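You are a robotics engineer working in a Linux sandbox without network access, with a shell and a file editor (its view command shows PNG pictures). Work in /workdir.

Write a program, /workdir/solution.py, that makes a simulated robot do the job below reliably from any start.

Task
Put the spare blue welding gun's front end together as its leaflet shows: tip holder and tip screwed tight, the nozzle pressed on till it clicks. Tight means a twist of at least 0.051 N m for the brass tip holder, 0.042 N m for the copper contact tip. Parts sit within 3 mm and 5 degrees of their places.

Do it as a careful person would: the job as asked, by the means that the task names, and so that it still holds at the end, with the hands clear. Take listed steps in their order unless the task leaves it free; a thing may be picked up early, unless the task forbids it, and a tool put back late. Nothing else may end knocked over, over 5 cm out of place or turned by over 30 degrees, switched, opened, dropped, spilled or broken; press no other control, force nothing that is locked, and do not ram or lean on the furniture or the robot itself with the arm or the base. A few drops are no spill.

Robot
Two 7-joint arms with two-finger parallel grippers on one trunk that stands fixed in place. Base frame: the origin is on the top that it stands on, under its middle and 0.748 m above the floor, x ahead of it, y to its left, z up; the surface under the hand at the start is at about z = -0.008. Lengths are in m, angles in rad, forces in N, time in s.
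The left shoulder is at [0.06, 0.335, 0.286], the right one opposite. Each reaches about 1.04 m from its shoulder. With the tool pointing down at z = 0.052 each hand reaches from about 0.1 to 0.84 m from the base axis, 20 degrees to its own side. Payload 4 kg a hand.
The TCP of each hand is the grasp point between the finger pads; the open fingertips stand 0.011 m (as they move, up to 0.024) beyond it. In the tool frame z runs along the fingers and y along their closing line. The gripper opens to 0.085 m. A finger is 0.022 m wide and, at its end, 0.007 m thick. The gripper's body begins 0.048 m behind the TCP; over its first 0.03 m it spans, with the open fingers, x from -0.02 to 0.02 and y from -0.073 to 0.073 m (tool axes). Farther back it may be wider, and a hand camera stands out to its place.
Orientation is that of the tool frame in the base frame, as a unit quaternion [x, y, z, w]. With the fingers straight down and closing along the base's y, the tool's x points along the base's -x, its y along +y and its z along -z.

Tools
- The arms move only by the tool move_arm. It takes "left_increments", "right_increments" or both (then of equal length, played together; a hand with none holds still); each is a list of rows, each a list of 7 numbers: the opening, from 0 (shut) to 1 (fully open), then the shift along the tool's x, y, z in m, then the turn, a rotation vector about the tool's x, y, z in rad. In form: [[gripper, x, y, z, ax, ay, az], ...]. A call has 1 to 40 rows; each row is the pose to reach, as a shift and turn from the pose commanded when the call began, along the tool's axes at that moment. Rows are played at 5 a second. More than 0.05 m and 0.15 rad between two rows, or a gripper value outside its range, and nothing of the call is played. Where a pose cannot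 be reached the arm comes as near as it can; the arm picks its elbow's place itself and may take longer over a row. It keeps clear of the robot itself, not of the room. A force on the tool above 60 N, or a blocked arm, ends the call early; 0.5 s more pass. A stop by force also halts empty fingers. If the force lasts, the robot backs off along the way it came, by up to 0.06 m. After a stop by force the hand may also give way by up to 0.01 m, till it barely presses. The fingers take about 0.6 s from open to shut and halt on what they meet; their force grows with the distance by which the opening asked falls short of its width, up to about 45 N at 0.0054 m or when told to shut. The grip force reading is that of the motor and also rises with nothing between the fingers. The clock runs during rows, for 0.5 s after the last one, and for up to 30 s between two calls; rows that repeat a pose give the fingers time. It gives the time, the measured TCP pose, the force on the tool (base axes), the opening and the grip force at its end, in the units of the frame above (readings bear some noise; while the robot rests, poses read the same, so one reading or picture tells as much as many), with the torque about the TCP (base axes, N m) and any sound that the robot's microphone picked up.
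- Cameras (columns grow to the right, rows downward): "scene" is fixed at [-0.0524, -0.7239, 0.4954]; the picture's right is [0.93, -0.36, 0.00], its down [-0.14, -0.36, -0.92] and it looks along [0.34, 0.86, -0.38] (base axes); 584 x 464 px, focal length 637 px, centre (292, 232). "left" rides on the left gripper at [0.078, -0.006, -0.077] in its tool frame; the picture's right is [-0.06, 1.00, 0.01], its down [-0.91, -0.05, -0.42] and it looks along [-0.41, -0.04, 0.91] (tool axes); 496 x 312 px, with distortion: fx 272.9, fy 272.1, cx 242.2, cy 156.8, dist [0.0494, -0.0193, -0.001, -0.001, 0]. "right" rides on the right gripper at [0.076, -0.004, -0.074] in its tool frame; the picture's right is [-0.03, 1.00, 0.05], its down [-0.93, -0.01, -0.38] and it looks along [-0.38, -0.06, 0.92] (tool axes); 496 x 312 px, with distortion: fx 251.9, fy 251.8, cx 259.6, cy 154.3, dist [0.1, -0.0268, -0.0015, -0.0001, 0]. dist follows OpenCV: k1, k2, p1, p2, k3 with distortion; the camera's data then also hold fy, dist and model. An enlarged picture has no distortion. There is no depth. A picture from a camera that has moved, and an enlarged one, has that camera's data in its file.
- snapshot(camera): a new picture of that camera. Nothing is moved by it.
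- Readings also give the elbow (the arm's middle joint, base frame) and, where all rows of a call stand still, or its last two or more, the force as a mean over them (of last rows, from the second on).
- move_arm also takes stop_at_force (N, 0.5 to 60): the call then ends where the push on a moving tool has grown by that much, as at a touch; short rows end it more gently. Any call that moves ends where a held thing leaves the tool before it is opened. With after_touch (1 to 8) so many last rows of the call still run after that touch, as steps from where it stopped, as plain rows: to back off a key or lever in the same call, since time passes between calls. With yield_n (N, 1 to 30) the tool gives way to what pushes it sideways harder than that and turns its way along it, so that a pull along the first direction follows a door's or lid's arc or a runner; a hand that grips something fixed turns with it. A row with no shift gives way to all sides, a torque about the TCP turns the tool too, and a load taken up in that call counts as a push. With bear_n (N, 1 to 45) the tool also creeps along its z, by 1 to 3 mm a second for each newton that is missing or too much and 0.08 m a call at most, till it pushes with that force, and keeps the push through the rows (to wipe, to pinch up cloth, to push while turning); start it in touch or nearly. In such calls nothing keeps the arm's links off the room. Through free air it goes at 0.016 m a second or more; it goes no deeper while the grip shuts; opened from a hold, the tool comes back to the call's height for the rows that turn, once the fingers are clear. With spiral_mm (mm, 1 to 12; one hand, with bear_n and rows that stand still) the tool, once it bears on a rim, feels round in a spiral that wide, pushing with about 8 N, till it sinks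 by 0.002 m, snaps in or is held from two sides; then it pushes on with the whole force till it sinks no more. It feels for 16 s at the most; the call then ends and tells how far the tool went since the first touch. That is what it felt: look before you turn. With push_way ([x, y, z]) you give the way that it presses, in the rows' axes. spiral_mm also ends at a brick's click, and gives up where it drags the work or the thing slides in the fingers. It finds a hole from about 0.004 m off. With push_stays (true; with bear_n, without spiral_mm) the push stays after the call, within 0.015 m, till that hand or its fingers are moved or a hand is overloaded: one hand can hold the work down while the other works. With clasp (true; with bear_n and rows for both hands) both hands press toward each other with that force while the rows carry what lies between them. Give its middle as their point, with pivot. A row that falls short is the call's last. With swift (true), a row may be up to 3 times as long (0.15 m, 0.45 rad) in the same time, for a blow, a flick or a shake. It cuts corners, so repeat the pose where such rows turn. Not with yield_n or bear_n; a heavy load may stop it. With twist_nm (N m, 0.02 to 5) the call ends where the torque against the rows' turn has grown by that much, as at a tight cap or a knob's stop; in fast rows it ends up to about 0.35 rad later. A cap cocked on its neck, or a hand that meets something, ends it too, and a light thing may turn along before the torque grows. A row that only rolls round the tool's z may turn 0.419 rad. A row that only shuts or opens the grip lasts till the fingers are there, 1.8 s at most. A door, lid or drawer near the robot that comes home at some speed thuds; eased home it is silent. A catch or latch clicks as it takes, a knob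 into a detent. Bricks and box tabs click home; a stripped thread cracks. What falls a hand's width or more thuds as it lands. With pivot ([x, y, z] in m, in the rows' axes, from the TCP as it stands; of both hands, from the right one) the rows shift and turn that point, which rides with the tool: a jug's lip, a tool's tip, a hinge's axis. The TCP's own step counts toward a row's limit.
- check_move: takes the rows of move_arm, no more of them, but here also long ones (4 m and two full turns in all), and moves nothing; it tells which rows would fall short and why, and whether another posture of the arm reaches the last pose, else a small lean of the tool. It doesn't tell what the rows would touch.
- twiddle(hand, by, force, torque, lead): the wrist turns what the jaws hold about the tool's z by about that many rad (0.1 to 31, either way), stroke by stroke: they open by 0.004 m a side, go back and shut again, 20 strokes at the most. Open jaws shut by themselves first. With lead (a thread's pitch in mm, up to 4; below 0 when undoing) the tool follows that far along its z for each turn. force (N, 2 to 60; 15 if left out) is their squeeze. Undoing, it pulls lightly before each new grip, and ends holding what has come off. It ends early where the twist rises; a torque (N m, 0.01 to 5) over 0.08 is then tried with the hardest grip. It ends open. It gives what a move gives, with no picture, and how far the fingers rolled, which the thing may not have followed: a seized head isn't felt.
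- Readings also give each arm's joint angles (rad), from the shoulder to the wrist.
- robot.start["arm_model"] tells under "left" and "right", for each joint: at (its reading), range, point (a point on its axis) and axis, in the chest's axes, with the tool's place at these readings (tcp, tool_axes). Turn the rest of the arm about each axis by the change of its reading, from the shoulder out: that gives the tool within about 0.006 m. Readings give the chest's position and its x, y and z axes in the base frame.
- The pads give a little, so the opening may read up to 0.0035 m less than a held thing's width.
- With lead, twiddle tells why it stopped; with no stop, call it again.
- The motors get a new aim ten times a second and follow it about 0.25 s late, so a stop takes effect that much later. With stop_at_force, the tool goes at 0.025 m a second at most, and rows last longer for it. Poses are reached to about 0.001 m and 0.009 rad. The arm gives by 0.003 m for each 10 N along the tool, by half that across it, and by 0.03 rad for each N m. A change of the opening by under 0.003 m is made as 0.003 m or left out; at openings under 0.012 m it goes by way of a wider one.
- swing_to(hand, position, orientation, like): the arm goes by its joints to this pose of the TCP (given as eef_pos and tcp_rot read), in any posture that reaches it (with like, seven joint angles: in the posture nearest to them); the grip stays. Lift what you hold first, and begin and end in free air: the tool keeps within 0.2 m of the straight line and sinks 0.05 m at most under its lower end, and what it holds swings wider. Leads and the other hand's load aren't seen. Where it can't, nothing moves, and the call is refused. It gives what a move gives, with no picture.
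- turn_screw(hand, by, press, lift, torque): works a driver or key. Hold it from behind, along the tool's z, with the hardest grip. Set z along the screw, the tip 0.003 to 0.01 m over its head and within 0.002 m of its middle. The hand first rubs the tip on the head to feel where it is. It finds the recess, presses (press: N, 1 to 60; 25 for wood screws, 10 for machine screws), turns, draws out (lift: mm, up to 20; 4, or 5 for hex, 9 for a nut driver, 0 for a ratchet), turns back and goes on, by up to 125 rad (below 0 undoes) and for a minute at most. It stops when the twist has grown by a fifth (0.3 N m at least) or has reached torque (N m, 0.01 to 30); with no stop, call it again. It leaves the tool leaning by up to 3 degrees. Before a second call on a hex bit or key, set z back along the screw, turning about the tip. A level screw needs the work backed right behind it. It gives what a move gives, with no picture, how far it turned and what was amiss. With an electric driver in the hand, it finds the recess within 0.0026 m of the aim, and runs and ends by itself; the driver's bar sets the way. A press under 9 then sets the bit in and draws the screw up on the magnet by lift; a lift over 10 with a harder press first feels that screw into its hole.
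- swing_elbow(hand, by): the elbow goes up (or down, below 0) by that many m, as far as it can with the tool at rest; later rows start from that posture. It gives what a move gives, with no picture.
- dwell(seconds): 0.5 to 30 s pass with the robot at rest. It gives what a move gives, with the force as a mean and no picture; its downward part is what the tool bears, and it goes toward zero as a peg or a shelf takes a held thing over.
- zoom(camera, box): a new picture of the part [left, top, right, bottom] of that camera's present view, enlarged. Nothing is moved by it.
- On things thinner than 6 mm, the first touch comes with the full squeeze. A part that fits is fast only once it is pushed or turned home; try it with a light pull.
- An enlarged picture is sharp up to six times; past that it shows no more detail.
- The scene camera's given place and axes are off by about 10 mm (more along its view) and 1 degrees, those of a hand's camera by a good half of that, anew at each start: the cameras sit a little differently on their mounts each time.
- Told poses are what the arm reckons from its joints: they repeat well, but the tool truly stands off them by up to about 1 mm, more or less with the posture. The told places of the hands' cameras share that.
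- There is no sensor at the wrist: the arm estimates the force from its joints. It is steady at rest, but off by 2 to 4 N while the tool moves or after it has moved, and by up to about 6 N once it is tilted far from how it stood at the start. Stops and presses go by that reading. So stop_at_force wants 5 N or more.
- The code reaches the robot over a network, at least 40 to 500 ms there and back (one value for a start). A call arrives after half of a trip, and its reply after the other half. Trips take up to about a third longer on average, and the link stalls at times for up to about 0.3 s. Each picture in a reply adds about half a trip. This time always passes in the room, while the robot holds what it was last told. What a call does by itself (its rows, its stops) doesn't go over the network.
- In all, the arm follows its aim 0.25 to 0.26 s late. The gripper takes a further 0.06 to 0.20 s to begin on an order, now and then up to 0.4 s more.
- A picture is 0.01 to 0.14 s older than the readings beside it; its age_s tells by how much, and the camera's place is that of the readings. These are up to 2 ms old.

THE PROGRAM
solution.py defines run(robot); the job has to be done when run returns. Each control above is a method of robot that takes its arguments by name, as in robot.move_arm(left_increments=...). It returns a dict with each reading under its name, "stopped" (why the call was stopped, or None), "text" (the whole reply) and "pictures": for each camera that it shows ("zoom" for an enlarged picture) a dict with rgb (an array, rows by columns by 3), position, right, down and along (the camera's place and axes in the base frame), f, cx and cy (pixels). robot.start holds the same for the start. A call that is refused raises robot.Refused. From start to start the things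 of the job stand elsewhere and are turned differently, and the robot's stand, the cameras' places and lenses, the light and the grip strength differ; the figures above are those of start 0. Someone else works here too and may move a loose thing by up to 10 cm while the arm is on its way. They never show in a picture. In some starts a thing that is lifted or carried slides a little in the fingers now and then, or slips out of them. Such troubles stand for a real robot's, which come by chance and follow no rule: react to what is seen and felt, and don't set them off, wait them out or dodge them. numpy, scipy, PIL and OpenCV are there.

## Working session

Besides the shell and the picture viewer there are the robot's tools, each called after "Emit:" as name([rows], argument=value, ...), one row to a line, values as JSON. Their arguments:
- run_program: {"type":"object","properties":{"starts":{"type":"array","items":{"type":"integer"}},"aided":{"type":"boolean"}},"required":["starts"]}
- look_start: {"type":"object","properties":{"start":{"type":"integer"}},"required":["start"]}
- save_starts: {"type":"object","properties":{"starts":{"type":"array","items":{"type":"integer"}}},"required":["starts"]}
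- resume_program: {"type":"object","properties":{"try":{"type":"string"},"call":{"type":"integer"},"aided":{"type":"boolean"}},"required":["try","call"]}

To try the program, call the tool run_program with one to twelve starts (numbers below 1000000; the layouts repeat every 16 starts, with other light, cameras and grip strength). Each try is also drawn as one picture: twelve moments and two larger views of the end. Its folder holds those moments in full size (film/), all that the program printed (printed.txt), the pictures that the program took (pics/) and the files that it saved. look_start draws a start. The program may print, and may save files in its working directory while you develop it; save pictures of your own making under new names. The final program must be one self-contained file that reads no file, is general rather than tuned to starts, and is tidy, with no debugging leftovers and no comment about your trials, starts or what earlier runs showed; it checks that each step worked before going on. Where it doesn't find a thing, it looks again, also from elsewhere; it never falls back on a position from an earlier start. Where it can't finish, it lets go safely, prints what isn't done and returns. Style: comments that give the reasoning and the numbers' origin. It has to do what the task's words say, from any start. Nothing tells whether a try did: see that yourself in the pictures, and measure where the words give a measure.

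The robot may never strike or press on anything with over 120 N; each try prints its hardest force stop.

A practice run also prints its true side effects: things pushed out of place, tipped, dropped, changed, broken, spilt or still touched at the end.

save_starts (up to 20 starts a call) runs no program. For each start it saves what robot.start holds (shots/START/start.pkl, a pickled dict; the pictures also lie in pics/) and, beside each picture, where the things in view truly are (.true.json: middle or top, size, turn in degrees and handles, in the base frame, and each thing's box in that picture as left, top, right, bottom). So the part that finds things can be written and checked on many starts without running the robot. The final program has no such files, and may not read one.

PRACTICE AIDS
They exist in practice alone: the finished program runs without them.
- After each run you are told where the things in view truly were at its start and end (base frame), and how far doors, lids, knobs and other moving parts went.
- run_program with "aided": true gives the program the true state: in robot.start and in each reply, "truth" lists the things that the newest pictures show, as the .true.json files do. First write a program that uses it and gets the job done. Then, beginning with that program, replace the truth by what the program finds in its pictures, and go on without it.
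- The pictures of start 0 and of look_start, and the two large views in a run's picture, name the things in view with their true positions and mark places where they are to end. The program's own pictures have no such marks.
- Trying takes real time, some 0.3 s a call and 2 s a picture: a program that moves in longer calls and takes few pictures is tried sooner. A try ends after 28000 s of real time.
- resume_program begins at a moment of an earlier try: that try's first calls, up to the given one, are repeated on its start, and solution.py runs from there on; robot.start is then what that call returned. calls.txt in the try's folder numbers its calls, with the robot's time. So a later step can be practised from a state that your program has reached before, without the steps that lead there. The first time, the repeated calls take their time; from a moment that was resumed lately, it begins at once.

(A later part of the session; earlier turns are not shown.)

Emit:
run_program(starts=[161,162,163,166,169,170,172,174], aided=true)

```text
start 161: the program ran to its end; ended at 1238 s after 583 calls; force stops 0; side effects: none; picture: runs/043_start161/film.png
truly, at the start (base frame, m): black heat shield middle [0.16, 0.026, 0.0], turned 7.0 degrees; red insulator middle [0.383, 0.031, -0.001], turned -95.0 degrees; nozzle spring middle [0.171, 0.065, -0.001], turned -12.0 degrees; white gas diffuser middle [0.232, 0.116, 0.002], turned 159.0 degrees; brass tip holder middle [0.269, 0.009, 0.021], turned -94.0 degrees; copper contact tip middle [0.287, -0.03, 0.015], turned -93.0 degrees; gas nozzle middle [0.341, 0.019, 0.048], turned 82.0 degrees; black leg insert middle [0.397, -0.099, 0.002], turned -104.0 degrees; welding gun leaflet middle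 [0.557, 0.095, 0.122], turned -88.0 degrees; gun parts board middle [0.29, 0.021, 0.008], turned -93.0 degrees; long steel rib middle [0.312, -0.212, 0.025], turned -93.0 degrees; long steel rib middle [0.275, -0.21, 0.025], turned -93.0 degrees; black leg insert middle [0.419, -0.189, 0.002], turned -118.0 degrees; long steel rib middle [0.239, -0.208, 0.025], turned -93.0 degrees; long steel rib middle [0.203, -0.206, 0.025], turned -93.0 degrees; long rib comb middle [0.257, -0.209, 0.005], turned -93.0 degrees
truly, at the end (base frame, m): black heat shield middle [0.272, 0.156, 0.117], turned 15.0 degrees; red insulator middle [0.272, 0.156, 0.13], turned 34.0 degrees; white gas diffuser middle [0.271, 0.156, 0.165], turned -81.0 degrees; brass tip holder middle [0.272, 0.156, 0.165], turned -18.0 degrees; copper contact tip middle [0.272, 0.156, 0.188], turned 45.0 degrees; gas nozzle middle [0.272, 0.156, 0.166], turned 100.0 degrees; dumbbell grip middle [0.325, 0.581, 0.046], turned -88.0 degrees; rusty dumbbell disc middle [0.269, 0.728, 0.007], turned -107.0 degrees; timing sprocket middle [0.189, 0.594, 0.005], turned -55.0 degrees
heat shield: in place
insulator: in place
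spring: it is no longer where it was seen
spring: in place
tip holder: it slipped out of the fingers
tip holder: in place
diffuser: in place
contact tip: it slipped out of the fingers
contact tip: in place
nozzle: it slipped out of the fingers
nozzle: in place
cpu 159 pics 170

start 162: the program ran to its end; ended at 1371 s after 619 calls; force stops 0; side effects: none; picture: runs/043_start162/film.png
truly, at the start (base frame, m): black heat shield middle [0.417, -0.163, 0.007], turned 166.0 degrees; red insulator middle [0.337, 0.017, 0.006], turned -5.0 degrees; nozzle spring middle [0.34, -0.189, 0.007], turned 25.0 degrees; white gas diffuser middle [0.209, -0.182, 0.01], turned 33.0 degrees; brass tip holder middle [0.316, -0.123, 0.028], turned -4.0 degrees; copper contact tip middle [0.319, -0.154, 0.022], turned -85.0 degrees; gas nozzle middle [0.364, -0.101, 0.054], turned -5.0 degrees; welding gun leaflet middle [0.558, 0.123, 0.122], turned -84.0 degrees; long steel rib middle [0.38, -0.342, 0.03], turned -90.0 degrees; long steel rib middle [0.346, -0.342, 0.03], turned -90.0 degrees; long steel rib middle [0.312, -0.341, 0.03], turned -90.0 degrees; gun parts board middle [0.315, -0.105, 0.015], turned -85.0 degrees; long steel rib middle [0.278, -0.341, 0.03], turned -90.0 degrees; hand guard middle [0.333, 0.318, 0.006], turned -45.0 degrees; long rib comb middle [0.329, -0.342, 0.012], turned -90.0 degrees; black leg insert middle [0.467, -0.291, 0.01], turned -72.0 degrees
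truly, at the end (base frame, m): black heat shield middle [0.279, 0.028, 0.121], turned 107.0 degrees; red insulator middle [0.279, 0.028, 0.134], turned -57.0 degrees; nozzle spring middle [0.279, 0.028, 0.146], turned 55.0 degrees; brass tip holder middle [0.279, 0.028, 0.168], turned -113.0 degrees; copper contact tip middle [0.279, 0.028, 0.19], turned -179.0 degrees; gas nozzle middle [0.279, 0.027, 0.168], turned 0.0 degrees; rusty dumbbell disc middle [0.22, 0.617, 0.016], turned -61.0 degrees; dumbbell grip middle [0.313, 0.477, 0.054], turned -138.0 degrees; slotted steel plate middle [0.312, -0.638, 0.003], turned -82.0 degrees
heat shield: in place
insulator: in place
spring: in place
tip holder: it slipped out of the fingers
tip holder: in place
diffuser: in place
contact tip: it slipped out of the fingers
contact tip: in place
nozzle: it slipped out of the fingers
nozzle: in place
cpu 145 pics 178

start 163: the program ran to its end; ended at 4508 s after 2697 calls; force stops 0; side effects: none; picture: runs/043_start163/film.png
truly, at the start (base frame, m): black heat shield middle [0.366, -0.359, 0.015], turned -103.0 degrees; red insulator middle [0.385, -0.199, -0.001], turned -134.0 degrees; nozzle spring middle [0.191, -0.359, 0.0], turned -120.0 degrees; white gas diffuser middle [0.333, -0.206, 0.002], turned -88.0 degrees; brass tip holder middle [0.317, -0.315, 0.022], turned 140.0 degrees; copper contact tip middle [0.309, -0.352, 0.016], turned -86.0 degrees; gas nozzle middle [0.358, -0.296, 0.05], turned 101.0 degrees; welding gun leaflet middle [0.579, -0.183, 0.133], turned -94.0 degrees; long steel rib middle [0.354, -0.529, 0.025], turned -86.0 degrees; long steel rib middle [0.318, -0.531, 0.025], turned -86.0 degrees;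 long steel rib middle [0.283, -0.534, 0.025], turned -86.0 degrees; long steel rib middle [0.247, -0.536, 0.025], turned -86.0 degrees; black leg insert middle [0.428, -0.49, 0.003], turned -86.0 degrees; black leg insert middle [0.433, -0.562, 0.003], turned -86.0 degrees; long rib comb middle [0.3, -0.532, 0.005], turned -86.0 degrees; black leg insert middle [0.423, -0.418, 0.003], turned -86.0 degrees
truly, at the end (base frame, m): black heat shield middle [0.272, -0.171, 0.121], turned 28.0 degrees; red insulator middle [0.272, -0.17, 0.135], turned -63.0 degrees; nozzle spring middle [0.272, -0.17, 0.149], turned 29.0 degrees; white gas diffuser middle [0.272, -0.17, 0.171], turned -16.0 degrees; brass tip holder middle [0.272, -0.17, 0.171], turned 61.0 degrees; copper contact tip middle [0.272, -0.17, 0.195], turned -101.0 degrees; gas nozzle middle [0.288, -0.254, 0.02], turned -148.0 degrees; long steel rib middle [0.247, -0.536, 0.025], turned -86.0 degrees; long steel rib middle [0.283, -0.534, 0.025], turned -86.0 degrees; long steel rib middle [0.318, -0.531, 0.025], turned -86.0 degrees; long steel rib middle [0.354, -0.529, 0.025], turned -86.0 degrees; long rib comb middle [0.3, -0.532, 0.005], turned -86.0 degrees
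heat shield: in place
insulator: in place
spring: it is no longer where it was seen
spring: no grip bears a closer look
spring: in place
tip holder: it slipped out of the fingers
tip holder: swing_to was refused: it found no way there; nothing moved
tip holder: in place
diffuser: in place
contact tip: it slipped out of the fingers
contact tip: in place
nozzle: it slipped out of the fingers
nozzle: it is nowhere to be seen
nozzle: it is nowhere to be seen
nozzle: it is nowhere to be seen
nozzle: it is nowhere to be seen
nozzle: it is nowhere to be seen
nozzle: it is nowhere to be seen
nozzle: it is no longer where it was seen
nozzle: it is nowhere to be seen
nozzle: it is nowhere to be seen
nozzle: it is no longer where it was seen
nozzle: it is nowhere to be seen
Stopped: the nozzle could not be fitted. Not done: nozzle.
cpu 1211 pics 1142

start 166: the program ran to its end; ended at 1786 s after 947 calls; force stops 0; side effects: none; picture: runs/043_start166/film.png
truly, at the start (base frame, m): black heat shield middle [0.199, 0.246, -0.001], turned 109.0 degrees; red insulator middle [0.148, 0.119, -0.002], turned -163.0 degrees; nozzle spring middle [0.395, 0.208, -0.001], turned 169.0 degrees; white gas diffuser middle [0.152, 0.26, 0.002], turned -91.0 degrees; brass tip holder middle [0.278, 0.133, 0.02], turned -15.0 degrees; copper contact tip middle [0.272, 0.105, 0.014], turned -84.0 degrees; gas nozzle middle [0.315, 0.159, 0.046], turned -127.0 degrees; welding gun leaflet middle [0.566, 0.369, 0.116], turned -85.0 degrees; long steel rib middle [0.335, -0.066, 0.024], turned -84.0 degrees; long steel rib middle [0.3, -0.07, 0.024], turned -84.0 degrees; black leg insert middle [0.446, 0.051, 0.002], turned -60.0 degrees; long steel rib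 middle [0.264, -0.074, 0.024], turned -84.0 degrees; black leg insert middle [0.475, -0.033, 0.002], turned -92.0 degrees; long steel rib middle [0.229, -0.077, 0.024], turned -84.0 degrees; black leg insert middle [0.415, -0.096, 0.002], turned -84.0 degrees; long rib comb middle [0.282, -0.072, 0.005], turned -84.0 degrees
truly, at the end (base frame, m): black heat shield middle [0.237, 0.294, 0.112], turned 153.0 degrees; nozzle spring middle [0.238, 0.293, 0.137], turned -146.0 degrees; white gas diffuser middle [0.238, 0.294, 0.158], turned -72.0 degrees; copper contact tip middle [0.238, 0.294, 0.181], turned -18.0 degrees; gas nozzle middle [0.238, 0.294, 0.159], turned -115.0 degrees; hand guard middle [0.272, 0.654, -0.002], turned -95.0 degrees; timing sprocket middle [0.072, 0.717, 0.004], turned -29.0 degrees
heat shield: in place
insulator: in place
spring: in place
tip holder: it slipped out of the fingers
tip holder: in place
diffuser: in place
contact tip: it slipped out of the fingers
contact tip: it does not go onto the neck
contact tip: it slipped out of the fingers
contact tip: it slipped out of the fingers
contact tip: swing_to was refused: it found no way there; nothing moved
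contact tip: in place
nozzle: it slipped out of the fingers
nozzle: in place
cpu 236 pics 276

start 169: the program ran to its end; ended at 1081 s after 521 calls; force stops 0; side effects: none; picture: runs/043_start169/film.png
truly, at the start (base frame, m): red insulator middle [0.399, -0.075, 0.002], turned 58.0 degrees; nozzle spring middle [0.262, -0.085, 0.016], turned -86.0 degrees; white gas diffuser middle [0.398, -0.179, 0.005], turned 161.0 degrees; brass tip holder middle [0.279, -0.147, 0.023], turned 51.0 degrees; copper contact tip middle [0.267, -0.183, 0.018], turned -101.0 degrees; gas nozzle middle [0.325, -0.144, 0.049], turned -74.0 degrees; welding gun leaflet middle [0.573, -0.071, 0.125], turned -90.0 degrees; long steel rib middle [0.318, -0.396, 0.024], turned -94.0 degrees; black leg insert middle [0.45, -0.341, 0.005], turned -86.0 degrees; long steel rib middle [0.287, -0.394, 0.024], turned -94.0 degrees; black leg insert middle [0.452, -0.416, 0.005], turned -138.0 degrees; black leg insert middle [0.423, -0.266, 0.005], turned -76.0 degrees; black leg insert middle [0.389, -0.458, 0.005], turned -45.0 degrees; long steel rib middle [0.255, -0.391, 0.024], turned -94.0 degrees; long steel rib middle [0.224, -0.389, 0.024], turned -94.0 degrees; long rib comb middle [0.271, -0.392, 0.007], turned -94.0 degrees
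truly, at the end (base frame, m): black heat shield middle [0.264, -0.012, 0.115], turned 45.0 degrees; red insulator middle [0.264, -0.012, 0.127], turned 78.0 degrees; white gas diffuser middle [0.264, -0.012, 0.161], turned 144.0 degrees; brass tip holder middle [0.264, -0.012, 0.161], turned -159.0 degrees; copper contact tip middle [0.264, -0.012, 0.183], turned -137.0 degrees; gas nozzle middle [0.265, -0.013, 0.161], turned -102.0 degrees; slotted steel plate middle [0.299, -0.679, -0.001], turned -78.0 degrees
heat shield: in place
insulator: in place
spring: in place
tip holder: it slipped out of the fingers
tip holder: in place
diffuser: in place
contact tip: it slipped out of the fingers
contact tip: it slipped out of the fingers
contact tip: in place
nozzle: it slipped out of the fingers
nozzle: in place
cpu 104 pics 154

start 170: the program ran to its end; ended at 2061 s after 1085 calls; force stops 0; side effects: none; picture: runs/043_start170/film.png
truly, at the start (base frame, m): black heat shield middle [0.185, 0.161, 0.001], turned -29.0 degrees; red insulator middle [0.309, 0.272, 0.0], turned -8.0 degrees; nozzle spring middle [0.181, 0.213, 0.001], turned -107.0 degrees; white gas diffuser middle [0.297, 0.318, 0.004], turned -83.0 degrees; brass tip holder middle [0.285, 0.14, 0.021], turned 139.0 degrees; copper contact tip middle [0.294, 0.114, 0.016], turned -86.0 degrees; gas nozzle middle [0.323, 0.147, 0.045], turned -29.0 degrees; long steel rib middle [0.342, -0.057, 0.026], turned -84.0 degrees; long steel rib middle [0.308, -0.061, 0.026], turned -84.0 degrees; long steel rib middle [0.273, -0.065, 0.026], turned -84.0 degrees; black leg insert middle [0.412, -0.022, 0.005], turned -73.0 degrees; black leg insert middle [0.408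, 0.057, 0.005], turned -84.0 degrees; long steel rib middle [0.238, -0.069, 0.026], turned -84.0 degrees; long rib comb middle [0.29, -0.063, 0.007], turned -84.0 degrees; dumbbell grip middle [0.252, 0.723, 0.05], turned -90.0 degrees; black leg insert middle [0.476, -0.079, 0.005], turned -105.0 degrees
truly, at the end (base frame, m): black heat shield middle [0.244, 0.306, 0.108], turned -23.0 degrees; red insulator middle [0.244, 0.306, 0.12], turned -18.0 degrees; nozzle spring middle [0.244, 0.306, 0.132], turned -113.0 degrees; white gas diffuser middle [0.244, 0.306, 0.152], turned -121.0 degrees; brass tip holder middle [0.244, 0.306, 0.152], turned -147.0 degrees; copper contact tip middle [0.25, 0.238, 0.0], turned -68.0 degrees; gas nozzle middle [0.323, 0.147, 0.045], turned -29.0 degrees; dumbbell grip middle [0.252, 0.723, 0.05], turned -90.0 degrees; hand guard middle [0.284, 0.634, 0.001], turned -131.0 degrees; timing sprocket middle [0.112, 0.584, 0.007], turned -54.0 degrees; hand guard middle [0.261, 0.534, 0.001], turned -44.0 degrees
heat shield: in place
insulator: in place
spring: in place
tip holder: it slipped out of the fingers
tip holder: in place
diffuser: in place
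contact tip: it slipped out of the fingers
contact tip: there is no room for the fingers round it
contact tip: there is no room for the fingers round it
contact tip: it is nowhere to be seen
contact tip: there is no room for the fingers round it
contact tip: it is no longer where it was seen
contact tip: it is nowhere to be seen
contact tip: there is no room for the fingers round it
contact tip: there is no room for the fingers round it
contact tip: it is nowhere to be seen
contact tip: it is no longer where it was seen
contact tip: it is no longer where it was seen
Stopped: the contact tip could not be fitted. Not done: contact tip, nozzle.
cpu 295 pics 369

start 172: the program ran to its end; ended at 1574 s after 721 calls; force stops 1, the hardest at 61 N; side effects: none; picture: runs/043_start172/film.png
truly, at the start (base frame, m): black heat shield middle [0.409, -0.015, 0.007], turned -97.0 degrees; red insulator middle [0.18, -0.109, 0.021], turned -131.0 degrees; nozzle spring middle [0.328, -0.097, 0.007], turned 139.0 degrees; white gas diffuser middle [0.279, 0.012, 0.026], turned -3.0 degrees; brass tip holder middle [0.244, -0.057, 0.03], turned -108.0 degrees; copper contact tip middle [0.237, -0.095, 0.024], turned -98.0 degrees; gas nozzle middle [0.279, -0.066, 0.058], turned -158.0 degrees; welding gun leaflet middle [0.602, 0.11, 0.127], turned -86.0 degrees; long steel rib middle [0.332, -0.299, 0.032], turned -91.0 degrees; long steel rib middle [0.296, -0.299, 0.032], turned -91.0 degrees; hand guard middle [0.359, 0.315, 0.006], turned -106.0 degrees; long steel rib middle [0.259, -0.298, 0.032], turned -91.0 degrees; black leg insert middle [0.398, -0.156, 0.01], turned -50.0 degrees; long steel rib middle [0.223, -0.297, 0.032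], turned -91.0 degrees; black leg insert middle [0.408, -0.267, 0.01], turned -91.0 degrees; long rib comb middle [0.277, -0.298, 0.013], turned -91.0 degrees
truly, at the end (base frame, m): black heat shield middle [0.28, 0.064, 0.131], turned -86.0 degrees; nozzle spring middle [0.28, 0.064, 0.159], turned 29.0 degrees; white gas diffuser middle [0.28, 0.064, 0.182], turned 140.0 degrees; copper contact tip middle [0.28, 0.064, 0.206], turned -53.0 degrees; gas nozzle middle [0.281, 0.064, 0.182], turned -76.0 degrees; dumbbell grip middle [0.321, 0.493, 0.053], turned -101.0 degrees; slotted steel plate middle [0.307, -0.584, 0.003], turned -91.0 degrees
heat shield: in place
insulator: in place
spring: in place
tip holder: it slipped out of the fingers
tip holder: it is no longer where it was seen
tip holder: in place
diffuser: in place
contact tip: it slipped out of the fingers
contact tip: there is no room for the fingers round it
contact tip: the fingers did not close on it
contact tip: in this grip it cannot be brought to the neck
contact tip: in place
nozzle: it slipped out of the fingers
nozzle: in place
cpu 238 pics 215

start 174: the program ran to its end; ended at 4197 s after 2808 calls; force stops 0; side effects: none; picture: runs/043_start174/film.png
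truly, at the start (base frame, m): black heat shield middle [0.372, -0.076, 0.002], turned -137.0 degrees; red insulator middle [0.13, -0.138, 0.001], turned -96.0 degrees; nozzle spring middle [0.352, 0.072, 0.001], turned 93.0 degrees; white gas diffuser middle [0.161, 0.037, 0.004], turned -89.0 degrees; brass tip holder middle [0.239, -0.023, 0.022], turned 179.0 degrees; copper contact tip middle [0.255, -0.071, 0.017], turned -91.0 degrees; gas nozzle middle [0.305, -0.023, 0.048], turned 114.0 degrees; welding gun leaflet middle [0.534, 0.058, 0.135], turned -87.0 degrees; black leg insert middle [0.355, -0.147, 0.004], turned -78.0 degrees; black leg insert middle [0.409, -0.208, 0.004], turned -63.0 degrees; long steel rib middle [0.287, -0.255, 0.027], turned -91.0 degrees; gun parts board middle [0.256, -0.022, 0.009], turned -91.0 degrees; long steel rib middle [0.25, -0.254, 0.027], turned -91.0 degrees; long steel rib middle [0.214, -0.254, 0.027], turned -91.0 degrees; black leg insert middle [0.362, -0.294, 0.004], turned -91.0 degrees; long steel rib middle [0.177, -0.253, 0.027], turned -91.0 degrees
truly, at the end (base frame, m): black heat shield middle [0.233, 0.114, 0.114], turned -163.0 degrees; nozzle spring middle [0.233, 0.115, 0.14], turned 103.0 degrees; gas nozzle middle [0.232, 0.117, 0.183], turned 166.0 degrees; dumbbell grip middle [0.281, 0.543, 0.046], turned -139.0 degrees; rusty dumbbell disc middle [0.24, 0.669, 0.009], turned -58.0 degrees; slotted steel plate middle [0.263, -0.54, -0.003], turned -91.0 degrees; timing sprocket middle [0.121, 0.535, 0.006], turned -55.0 degrees
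heat shield: in place
insulator: in place
spring: in place
tip holder: it slipped out of the fingers
tip holder: in place
diffuser: in place
contact tip: it slipped out of the fingers
contact tip: in place
nozzle: it slipped out of the fingers
nozzle: it is nowhere to be seen
nozzle: it is nowhere to be seen
nozzle: it is nowhere to be seen
nozzle: it is nowhere to be seen
nozzle: it is nowhere to be seen
nozzle: it is nowhere to be seen
nozzle: it is nowhere to be seen
nozzle: it is nowhere to be seen
nozzle: there is no room for the fingers round it
nozzle: it is nowhere to be seen
nozzle: it is nowhere to be seen
Stopped: the nozzle could not be fitted. Not done: nozzle.
cpu 1113 pics 1187
```

```bash
cd /workdir; grep -v zoom runs/043_start174/log.txt | sed -n '/DROPPED nozzle/,/on neck nozzle/p' | grep -v "views_round\|travel<\|look_down\|confirm\|plan" | cut -c1-180; grep -B12 "on neck nozzle" runs/043_start174/log.txt | grep zoom; grep -h "on neck nozzle" runs/04[123]*/log.txt | cut -c1-90
```

```text
  # DROPPED nozzle [0.2314 0.1101 0.2929]
499 1037.5 move_ r _cl2<travel  [231.9, 109.8, 292.5] F [0.2, 0.3, 0.6] w 37.2  
500 1039.5 move_ r _cl2<travel  [231.9, 109.8, 292.5] F [0.4, 0.2, 0.8] w 20.4  
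  # TROUBLE nozzle it slipped out of the fingers
503 1043.0 move_ r find_on_neck<drive_home  [233.2, 114.1, 318.0] F [-0.8, 1.2, 0.6] w 50.4  
  # on neck nozzle 0.123 -0.0626 excess 4.0 [0. 0. 1.] gap [  0.3  -1.8 -17.8] tilt 5
505 zoom r views_round<find_on_neck v149
507 zoom r views_round<find_on_neck v150
509 zoom r views_round<find_on_neck v151
  # on neck nozzle 0.3671 0.3456 excess 1.2 [0. 0. 1.] gap [-0.3  2.1  1.3] tilt 0
  # on neck nozzle 0.5054 0.3105 excess 1.0 [0. 0. 1.] gap [-0.3 -0.4  1.2] tilt 0
  # on neck nozzle 0.2455 0.1659 excess 1.4 [0. 0. 1.] gap [0.6 0.8 2.2] tilt 1
  # on neck nozzle 0.2744 0.1037 excess 0.4 [0. 0. 1.] gap [0.  1.4 0.9] tilt 2
  # on neck nozzle 0.4128 0.2156 excess -0.2 [0. 0. 1.] gap [ 0.2 -0.4  0.3] tilt 0
  # on neck nozzle 0.4432 0.2953 excess 0.0 [0. 0. 1.] gap [2.  0.7 1.1] tilt 0
  # on neck nozzle 0.4186 0.2192 excess 0.0 [0. 0. 1.] gap [ 0.6 -0.7  1.1] tilt 0
  # on neck nozzle 0.4006 0.4051 excess 15.4 [0. 0. 1.] gap [-0.5 -0.1  0.5] tilt 0
  # on neck nozzle 0.425 0.2707 excess 1.6 [0. 0. 1.] gap [-0.5  0.3  1.7] tilt 0
  # on neck nozzle 0.3393 0.2117 excess 0.2 [0. 0. 1.] gap [ 0.2 -0.4  1.9] tilt 0
  # on neck nozzle 0.5385 0.3227 excess -0.2 [0. 0. 1.] gap [-0.1 -0.4  0.6] tilt 0
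  # on neck nozzle 0.451 0.2803 excess 0.4 [0. 0. 1.] gap [ 0.4 -0.2  1.6] tilt 0
  # on neck nozzle 0.4031 0.2305 excess -0.4 [0. 0. 1.] gap [-0.6  0.2  0.1] tilt 0
  # on neck nozzle 0.3546 0.1392 excess 0.4 [0. 0. 1.] gap [ 0.7 -2.2  0.6] tilt 2
  # on neck nozzle 0.3887 0.2018 excess 1.2 [0. 0. 1.] gap [-0.5  0.   2.1] tilt 1
  # on neck nozzle 0.3993 0.1526 excess 1.8 [0. 0. 1.] gap [0.3 1.3 3. ] tilt 0
  # on neck nozzle 0.4101 0.2454 excess -0.0 [0. 0. 1.] gap [0.1 0.6 0.6] tilt 0
  # on neck nozzle 0.4896 0.2545 excess 0.6 [0. 0. 1.] gap [ 0.3 -0.3  0.8] tilt 0
  # on neck nozzle 0.4642 0.3079 excess 0.6 [0. 0. 1.] gap [ 0.1 -0.2  1.6] tilt 1
  # on neck nozzle 0.4596 0.2581 excess 1.0 [0. 0. 1.] gap [ 0.8 -0.3  0.9] tilt 0
  # on neck nozzle 0.356 0.2438 excess -0.2 [0. 0. 1.] gap [-0.5  1.   0.8] tilt 0
  # on neck nozzle 0.4231 0.2327 excess 0.4 [0. 0. 1.] gap [0.4 1.2 1.2] tilt 0
  # on neck nozzle 0.2908 0.1082 excess 1.4523 [0.     0.05   0.9988] gap [ 1.  -0.2  1.2]
  # on neck nozzle 0.3975 0.3175 excess -0.2 [0. 0. 1.] gap [0.1 0.  0.1] tilt 0
  # on neck nozzle 0.2666 -0.0003 excess 17.4499 [ 0.     -0.05    0.9988] gap [-0.   1.  
  # on neck nozzle 0.5113 0.2974 excess 0.2 [0. 0. 1.] gap [0.8 0.2 1.1] tilt 0
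  # on neck nozzle 0.0186 -0.325 excess 73.2 [0. 0. 1.] gap [-16.   83.  225.4] tilt 90
  # on neck nozzle 0.3983 0.1879 excess 0.6 [0. 0. 1.] gap [ 1.2 -0.8  0.1] tilt 0
  # on neck nozzle 0.2414 0.1392 excess 16.8497 [0.05   0.     0.9988] gap [ 1.8 -0.8 -3.7
  # on neck nozzle 0.3883 0.176 excess 0.4 [0. 0. 1.] gap [ 1.  -1.2  0.9] tilt 2
  # on neck nozzle 0.3 0.1297 excess 6.0 [0. 0. 1.] gap [0.8 1.2 0.1] tilt 1
  # on neck nozzle 0.4252 0.1848 excess 0.6 [0. 0. 1.] gap [1.2 1.2 1.7] tilt 1
  # on neck nozzle 0.123 -0.0626 excess 4.0 [0. 0. 1.] gap [  0.3  -1.8 -17.8] tilt 5
```

```bash
cd /workdir && sed -n '/DROPPED nozzle/,/nowhere/p' runs/043_start163/log.txt | grep -B1 "confirm nozzle\|DROPPED" | cut -c1-150 | head -24;  sed -n '/DROPPED nozzle/,/nowhere/p' runs/043_start163/log.txt | grep "look_down<scan v" | head -12 | awk '{print $NF}' | tr '\n' ' '; echo; sed -n '/DROPPED nozzle/,$p' runs/043_start163/log.txt | grep "confirm nozzle" | python3 -c "
import sys,re,numpy as np
for l in sys.stdin:
    a=[np.array(x.split(),float) for x in re.findall(r'\[([^\]]*)\]',l)]
    if np.linalg.norm(a[2])<30: print(l[:150].strip())
" | head -20; cat dev/vm.py
```

```text
  # DROPPED nozzle [ 0.3462 -0.2752  0.244 ]
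--
674 zoom r confirm<scan v179
  # confirm nozzle 0 0.3174 0.9681 1.0 [ 0.2603 -0.4252  0.0027] [-0.1045  0.9945  0.    ] gap [ -27.7 -171.2  -17.3] tilt 90
675 zoom r confirm<scan v180
  # confirm nozzle 0 0.2913 0.9539 1.0 [ 0.2318 -0.4263  0.0176] [-0.123   0.9874 -0.0997] gap [ -56.2 -172.3   -2.4] tilt 90
676 zoom r confirm<scan v181
  # confirm nozzle 0 0.2257 0.9797 1.0 [ 0.3014 -0.4218  0.0182] [0.0453 0.999  0.    ] gap [  13.4 -167.8   -1.8] tilt 90
677 zoom r confirm<scan v182
  # confirm nozzle 0 0.1999 0.9877 1.0 [ 0.3128 -0.2661  0.0085] [ 0.1294 -0.9916  0.    ] gap [ 24.8 -12.1 -11.5] tilt 90
--
688 zoom r confirm<scan v187
  # confirm nozzle 0 0.2358 0.9785 1.0 [ 0.2655 -0.4242  0.0181] [0.0602 0.9982 0.    ] gap [ -22.5 -170.2   -1.9] tilt 90
689 zoom r confirm<scan v188
  # confirm nozzle 0 0.1886 0.9759 1.0 [ 0.3099 -0.2423  0.0085] [-0.1294  0.9916  0.    ] gap [ 21.9  11.7 -11.5] tilt 90
690 zoom r confirm<scan v189
  # confirm nozzle 0 0.2026 0.9813 1.0 [ 0.3023 -0.4211  0.0227] [0.0347 0.9994 0.    ] gap [  14.3 -167.1    2.7] tilt 90
691 zoom r confirm<scan v190
  # confirm nozzle 0 0.249 0.9946 1.0 [ 0.2389 -0.2472  0.0108] [-0.0597  0.9982  0.    ] gap [-49.1   6.8  -9.2] tilt 90
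--
702 zoom r confirm<scan v195
  # confirm nozzle 0 0.1461 0.9997 1.0 [ 0.4784 -0.3566  0.0085] [-0.1738 -0.9848  0.    ] gap [ 190.4 -102.6  -11.5] tilt 90
703 zoom r confirm<scan v196
  # confirm nozzle 0 0.2724 0.766 1.0 [ 0.4913 -0.2309  0.0065] [0.0796 0.9968 0.    ] gap [203.3  23.1 -13.5] tilt 90
v175 v176 v177 v178 v183 v184 v185 v186 v191 v192 v193 v194 
# confirm nozzle 0 0.1999 0.9877 1.0 [ 0.3128 -0.2661  0.0085] [ 0.1294 -0.9916  0.    ] gap [ 24.8 -12.1 -11.5] tilt 90
# confirm nozzle 0 0.1886 0.9759 1.0 [ 0.3099 -0.2423  0.0085] [-0.1294  0.9916  0.    ] gap [ 21.9  11.7 -11.5] tilt 90
# confirm nozzle 0 0.3471 0.8979 1.0 [ 0.2938 -0.2511  0.0134] [ 0.5342 -0.8453  0.    ] gap [ 5.8  2.9 -6.6] tilt 90
# confirm nozzle 0 0.3817 0.9461 1.0 [ 0.2938 -0.2504  0.0138] [ 0.5172 -0.8559  0.    ] gap [ 5.8  3.6 -6.2] tilt 90
# confirm nozzle 0 0.3052 0.9484 1.0 [ 0.2941 -0.2515  0.0213] [ 0.5326 -0.8228 -0.1983] gap [6.1 2.5 1.3] tilt 90
# confirm nozzle 0 0.2634 0.9323 1.0 [ 0.293  -0.2506  0.0131] [ 0.5758 -0.8176  0.    ] gap [ 5.   3.4 -6.9] tilt 90
# confirm nozzle 0 0.2884 0.9585 1.0 [ 0.294  -0.2513  0.0129] [ 0.5593 -0.8289  0.    ] gap [ 6.   2.7 -7.1] tilt 90
# confirm nozzle 0 0.3598 0.952 1.0 [ 0.2933 -0.2516  0.0157] [ 0.5593 -0.8289  0.    ] gap [ 5.3  2.4 -4.3] tilt 90
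# confirm nozzle 0 0.28 0.9396 1.0 [ 0.2968 -0.2488  0.0209] [ 0.4782 -0.8783  0.    ] gap [8.8 5.2 0.9] tilt 90
# confirm nozzle 0 0.3481 0.8882 1.0 [ 0.2936 -0.251   0.0133] [ 0.5342 -0.8453  0.    ] gap [ 5.6  3.  -6.7] tilt 90
# confirm nozzle 0 0.3857 0.9147 1.0 [ 0.2931 -0.251   0.0126] [ 0.5172 -0.8559  0.    ] gap [ 5.1  3.  -7.4] tilt 90
# confirm nozzle 0 0.3161 0.9628 1.0 [ 0.2915 -0.2521  0.0024] [ 0.5593 -0.8289  0.    ] gap [  3.5   1.9 -17.6] tilt 90
# confirm nozzle 0 0.1986 0.9974 1.0 [ 0.3106 -0.2413  0.0092] [-0.1244  0.9922  0.    ] gap [ 22.6  12.7 -10.8] tilt 90
# confirm nozzle 0 0.3014 0.9454 1.0 [ 0.2907 -0.2523  0.0018] [ 0.5593 -0.8289  0.    ] gap [  2.7   1.7 -18.2] tilt 90
# confirm nozzle 0 0.2807 0.9214 1.0 [ 0.2908 -0.2529  0.0056] [ 0.5593 -0.8289  0.    ] gap [  2.8   1.1 -14.4] tilt 90
# confirm nozzle 0 0.1929 0.9999 1.0 [ 0.3119 -0.2414  0.0127] [-0.1541  0.9881  0.    ] gap [23.9 12.6 -7.3] tilt 90
# confirm nozzle 0 0.1916 0.9946 1.0 [ 0.3106 -0.2418  0.0098] [-0.1492  0.9888  0.    ] gap [ 22.6  12.2 -10.2] tilt 90
# confirm nozzle 0 0.3579 0.918 1.0 [ 0.2925 -0.2517  0.0132] [ 0.5385 -0.8427  0.    ] gap [ 4.5  2.3 -6.8] tilt 90
# confirm nozzle 0 0.3571 0.9107 1.0 [ 0.2925 -0.2512  0.014 ] [ 0.5635 -0.8261  0.    ] gap [ 4.5  2.8 -6. ] tilt 90
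# confirm nozzle 0 0.2989 0.9682 1.0 [ 0.2912 -0.2519  0.0017] [ 0.5593 -0.8289  0.    ] gap [  3.2   2.1 -18.3] tilt 90
# vm.py dir cols scale n n n : montage of saved views
import sys,pickle,cv2,numpy as np,glob
d,cols,sc=sys.argv[1],int(sys.argv[2]),float(sys.argv[3]); ns=[]
if not d.startswith('runs'): d=sorted(glob.glob('/workdir/runs/'+(d if '_' in d else '*_start'+d)))[-1]
for a in sys.argv[4:]:
    ns+=list(range(int(a.split('-')[0]),int(a.split('-')[-1])+1))
ims=[]
for n in ns:
    try: v=pickle.load(open(f'{d}/v{n:03d}.pkl','rb'))
    except FileNotFoundError: continue
    im=cv2.resize((255*(v['rgb']/255.)**0.7).astype('u1'),None,fx=sc,fy=sc,interpolation=cv2.INTER_CUBIC if sc>1 else cv2.INTER_AREA)
    cv2.putText(im,f"{n} {v['hand'][0]} {v['who']}",(3,12),0,0.4,(255,255,0),1); ims.append(im)
h,w=ims[0].shape[:2]; M=np.zeros((h*-(-len(ims)//cols),w*cols,3),'u1')
for k,i in enumerate(ims): M[k//cols*h:k//cols*h+i.shape[0],k%cols*w:k%cols*w+i.shape[1]]=i[:h,:w]
cv2.imwrite('/workdir/tmp/a.png',M[...,::-1])
```

```bash
cd /workdir && n=$(grep -B1 "confirm nozzle 0 0.3817" runs/043_start163/log.txt | head -1 | sed 's/.* v//'); echo $n; m=$(grep -B1 "confirm contact tip" runs/043_start170/log.txt | grep -B1 "tilt [89]" | head -1 | sed 's/.* v//'); echo $m; python3 dev/vm.py runs/043_start163 2 1 178 $n; cp tmp/a.png tmp/b.png; python3 dev/vm.py runs/043_start170 2 1 $((m-1)) $m; python3 -c "
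import cv2,numpy as np
cv2.imwrite('tmp/a.png',np.vstack([cv2.imread('tmp/b.png'),cv2.imread('tmp/a.png')]))"
```

```text
258
137
```

View /workdir/tmp/a.png

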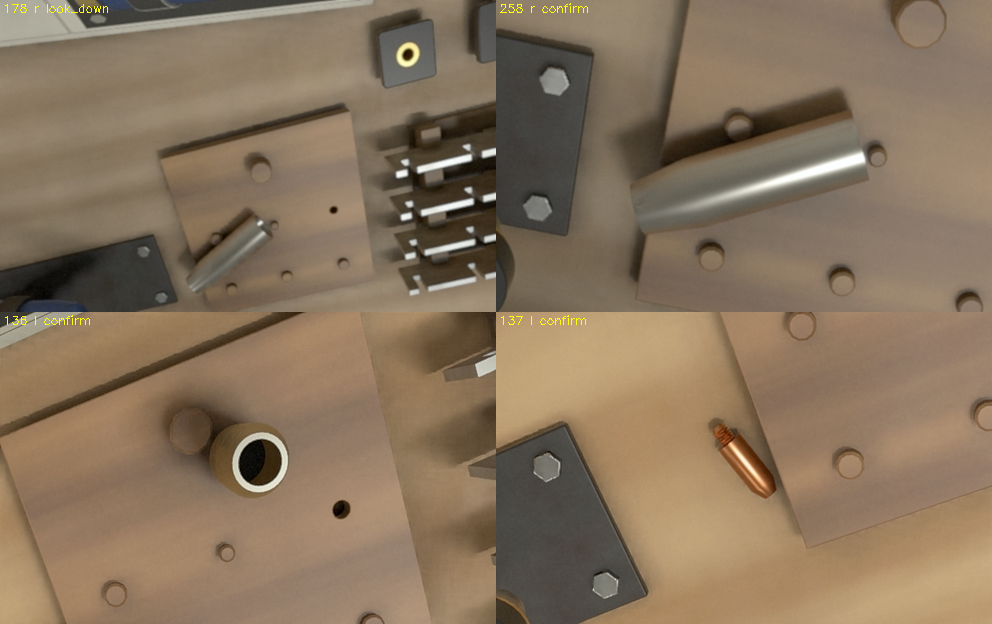

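```bash
cd /workdir && grep -v zoom runs/043_start172/log.txt | sed -n '/DROPPED contact/,$p' | grep -v "views_round\|look_down\|confirm\|# plan\|pegs" | grep "#\|stopped\|REFUSED\|pick_up<" | cut -c1-175 | sed 's/{.stop_at_force.: 10.0}/G/' | head -90
```

```text
  # DROPPED contact tip [0.2855 0.0724 0.2666]
  # TROUBLE contact tip it slipped out of the fingers
  # on neck contact tip 0.0614 -0.0912 excess 4.6834 [ 0.     -0.0998  0.995 ] gap [ -9.6  45.8 191.8] tilt 90
  # TROUBLE contact tip there is no room for the fingers round it
  # grasp contact tip right cost 8.4037 room 0.3149 w 0.0334 0.0431 az -0.8998 lean -0.3142 mid [ 4. -0. 21.] False
  # measure contact tip 0.4645 [-1.6  0.2 -0.9] [-0.5956 -0.8033  0.    ] gap [ 0.1 -1.2  0.4] tilt 90
  # fitted gap [ 0.3 -1.6  0.7] tilt 90
  # grasp contact tip right cost 8.8385 room 0.2669 w 0.0334 0.0431 az -0.9055 lean -0.3142 mid [ 4.  0. 21.] False
446 962.8 move_ r pick_up<fit  [302.6, 2.6, 90.0] F [3.2, -0.1, -4.0] w 43.2  
447 966.1 move_ r pick_up<fit G [293.0, 15.3, 41.8] F [2.4, 0.5, -0.8] w 43.2  
448 968.3 move_ r pick_up<fit  [293.3, 15.3, 42.7] F [2.8, 0.9, -1.3] w 28.0  
449 970.2 move_ r pick_up<fit  [292.8, 14.7, 42.1] F [2.2, 1.0, -2.6] w 42.8  
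450 971.8 move_ r pick_up<fit  [302.5, 2.9, 89.9] F [1.8, 2.0, -2.5] w 42.8  
  # TROUBLE contact tip the fingers did not close on it
  # grasp contact tip right cost 7.131 room 0.283 w 0.0108 0.0231 az -1.1943 lean -0.3142 mid [ 3.2576 -0.2092 22.2412] False
  # measure contact tip 0.4932 [-1.4  0.4  1.5] [ 0.1145 -0.9934  0.    ] gap [-0.5 -1.4 -0.1] tilt 90
  # fitted gap [-0.3 -2.   0.2] tilt 90
  # grasp contact tip right cost 5.3285 room 0.5977 w 0.0108 0.0271 az -1.1881 lean -0.3142 mid [ 5.2594 -0.2092 21.2466] False
474 1018.1 move_ r pick_up<fit  [301.9, 1.0, 89.5] F [3.7, -1.1, -2.0] w 27.2  
475 1021.4 move_ r pick_up<fit G [295.6, 15.7, 41.9] F [2.3, -1.4, -0.8] w 27.2  
476 1023.8 move_ r pick_up<fit  [295.7, 15.6, 42.0] F [2.1, -0.7, -0.6] w 10.8  
477 1025.5 move_ r pick_up<fit  [295.7, 15.1, 64.4] F [3.4, 0.0, -2.7] w 10.8  
  # grasp contact tip left cost 2.2509 room 0.4836 w 0.0108 0.0188 az -2.4233 lean 0.3142 mid [ 3.2809 -0.     23.4162] True
  # grasp contact tip left cost 2.2509 room 0.4836 w 0.0108 0.0188 az -2.4233 lean 0.3142 mid [ 3.2809 -0.     23.4162] True
  # measure contact tip 0.5365 [-0.4 -0.6 -0.3] [0.753  0.6581 0.    ] gap [ 0.6  0.4 -0.1] tilt 90
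  # fitted gap [0.6 0.6 0.6] tilt 90
  # grasp contact tip left cost 2.0548 room 0.4808 w 0.0108 0.0188 az -2.4093 lean 0.3142 mid [ 3.2722 -0.     23.4423] True
500 1077.8 move_ l pick_up<fit  [418.9, -23.1, 74.4] F [-1.1, 0.9, 1.0] w 18.4  
501 1081.2 move_ l pick_up<fit G [407.6, -33.2, 26.8] F [-0.9, -0.9, 0.1] w 18.4  
502 1083.3 move_ l pick_up<fit  [407.6, -33.3, 27.0] F [-1.2, -1.0, 0.3] w 10.8  
503 1085.1 move_ l pick_up<fit  [407.0, -33.5, 48.9] F [-0.3, -2.3, -1.5] w 10.4  
  # neck 0.3285 0.4874 [-0.6 -1.2  0. ] [-0.026   0.5089 -0.6111]
  # hold contact tip [1.0438 0.     0.5419] 0.0034 toolgap [-1.   0.4 -1. ] tilt 1
  # hold contact tip [-6.6289 -0.      5.0783] 0.2691 toolgap [-1.5  0.  -1.4] tilt 1
  # slid toolgap [-8.1  0.   3.6] tilt 1
  # hold contact tip [ 0.5322 -0.     -0.2614] 0.0067 toolgap [-8.4  0.2  4.3] tilt 15
519 1112.4 move_ l lower<put_on_neck G [294.7, 89.7, 219.4] F [-0.2, -3.0, -5.3] w 10.4 stopped in row 4 (left hand): the force on the tool changed by as
  # lowered contact tip short 9.7551 gap [-1.7 -3.4  7.4] tilt 17
  # TROUBLE contact tip in this grip it cannot be brought to the neck
  # grasp contact tip right cost 1.4558 room 0.7999 w 0.0108 0.0188 az -0.8339 lean 0.1396 mid [ 3.3338 -0.     22.1874] True
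  # measure contact tip 0.489 [ 4.  -4.6 -0.6] [-0.672   0.7405  0.    ] gap [ 0.  -0.6 -0.1] tilt 90
  # fitted gap [ 0.  -0.6  0.4] tilt 90
  # grasp contact tip right cost 1.4033 room 0.8454 w 0.0108 0.0188 az -0.838 lean 0.1396 mid [ 3.3312 -0.     22.2048] True
544 1163.7 move_ r pick_up<fit  [394.9, -35.1, 76.0] F [0.9, 1.3, -1.3] w 17.6  
545 1166.8 move_ r pick_up<fit G [399.8, -40.1, 26.3] F [1.2, 0.9, -0.8] w 17.6  
546 1169.0 move_ r pick_up<fit  [399.9, -40.1, 26.5] F [1.1, 0.9, -0.6] w 10.4  
547 1170.7 move_ r pick_up<fit  [399.5, -39.9, 49.1] F [1.7, 0.4, -1.9] w 10.4  
  # neck 0.2721 0.2995 [-1.  -1.2 -1.4] [-1.2937 -0.3769 -1.5566]
  # hold contact tip [-0.2471  0.      0.092 ] 0.0096 toolgap [ 0.7  0.6 -0.5] tilt 1
  # hold contact tip [-0.0126  0.      0.0095] 0.0083 toolgap [ 0.5 -0.2  0. ] tilt 1
  # lowered contact tip short -0.3302 gap [-0.2 -0.6 -0.6] tilt 0
  # on neck contact tip 0.476 0.0653 excess 4.0 [0. 0. 1.] gap [0.8 0.2 1.2] tilt 0
  # on neck contact tip 0.4773 0.1247 excess 0.0 [0. 0. 1.] gap [0.8 0.2 1.2] tilt 0
  # grasp nozzle right cost 0.2975 room 1.0 w 0.0269 0.0349 az 0.7854 lean 0.0 mid [ 0.      0.     22.4613] True
  # measure nozzle 0.4845 [0.  2.  1.5] [0. 0. 1.] gap [1.2 0.5 2. ] tilt 0
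  # fitted gap [1.1 0.3 2.3] tilt 0
  # grasp nozzle right cost 0.296 room 1.0 w 0.0269 0.0349 az 0.8206 lean 0.0 mid [-0.     -0.     22.4613] True
602 1364.7 move_ r pick_up<fit  [280.0, -65.8, 164.3] F [1.3, 0.0, -2.8] w 35.2  
603 1369.3 move_ r pick_up<fit G [280.0, -65.4, 82.5] F [3.2, 0.3, -0.7] w 35.2  
604 1371.4 move_ r pick_up<fit  [280.1, -65.3, 82.6] F [3.1, 0.4, -0.5] w 26.8  
605 1373.2 move_ r pick_up<fit  [279.7, -65.8, 104.5] F [2.0, 0.9, -2.7] w 26.8  
  # DROPPED nozzle [ 0.2797 -0.0658  0.1045]
  # TROUBLE nozzle it slipped out of the fingers
  # grasp nozzle right cost 0.2974 room 1.0 w 0.0269 0.0349 az 0.7854 lean 0.0 mid [ 0.      0.     22.4613] True
  # measure nozzle 0.4791 [-1.  1.  0.] [0. 0. 1.] gap [0.5 0.8 1.7] tilt 0
  # fitted gap [0.6 0.6 1.4] tilt 0
  # grasp nozzle right cost 0.2949 room 1.0 w 0.0269 0.0349 az 0.8942 lean 0.0 mid [ 0.     -0.     22.4613] True
630 1418.3 move_ r pick_up<fit  [279.8, -65.9, 163.1] F [2.4, 0.6, 0.1] w 35.2  
631 1422.8 move_ r pick_up<fit G [279.3, -66.3, 82.0] F [3.3, 1.2, -0.7] w 35.2  
632 1424.9 move_ r pick_up<fit  [279.4, -66.2, 82.2] F [3.3, 1.2, -0.7] w 26.8  
633 1427.4 move_ r pick_up<fit  [279.3, -66.3, 103.8] F [2.7, 1.0, -1.7] w 26.4  
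  # neck 0.4418 0.5416 [ 0.4 -0.4 -0.6] [ 0.1849 -0.1337 -0.385 ]
  # hold nozzle [-9.9903 -0.      5.4685] 0.0319 toolgap [  1.1  -0.2 -22.1] tilt 0
  # slid toolgap [ -8.9  -0.2 -16.6] tilt 0
  # hold nozzle [1.3357 0.     7.4018] 0.2765 toolgap [ -8.7  -0.3 -16.6] tilt 4
  # slid toolgap [-7.3 -0.3 -9.2] tilt 4
  # hold nozzle [ 1.5903  0.     -5.7869] -0.0085 toolgap [-10.9   0.8  -9.1] tilt 11
  # slid toolgap [ -9.3   0.8 -14.9] tilt 11
  # hold nozzle [-0.6603  0.     -0.8564] 0.0102 toolgap [ -8.8   0.8 -15.4] tilt 11
651 1450.0 move_ r lower<put_on_neck G [289.4, 78.1, 280.4] F [4.4, 1.8, -3.1] w 26.0 stopped in row 9 (right hand): the force on the tool changed by as 
  # lowered nozzle short 55.4956 gap [-1.4 -4.3 16.9] tilt 10
  # neck 0.4469 0.3936 [-1.   0.  -0.4] [-1.0967  0.351  -0.4267]
  # hold nozzle [ 3.3286 -0.     -7.5119] -0.0714 toolgap [ -9.4   0.6 -14.6] tilt 10
  # slid toolgap [ -6.1   0.6 -22.1] tilt 10
  # hold nozzle [-5.3157  0.     -6.5   ] 0.1177 toolgap [ -6.7   0.3 -22.9] tilt 7
  # slid toolgap [-12.    0.3 -29.4] tilt 7
  # hold nozzle [ 3.2955 -0.     10.4117] -0.0393 toolgap [-12.1   0.4 -28.8] tilt 12
  # slid toolgap [ -8.8   0.4 -18.4] tilt 12
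  # hold nozzle [-2.8956  0.      5.3353] -0.0088 toolgap [ -8.9   0.8 -19.1] tilt 9
  # slid toolgap [-11.8   0.8 -13.7] tilt 9
```

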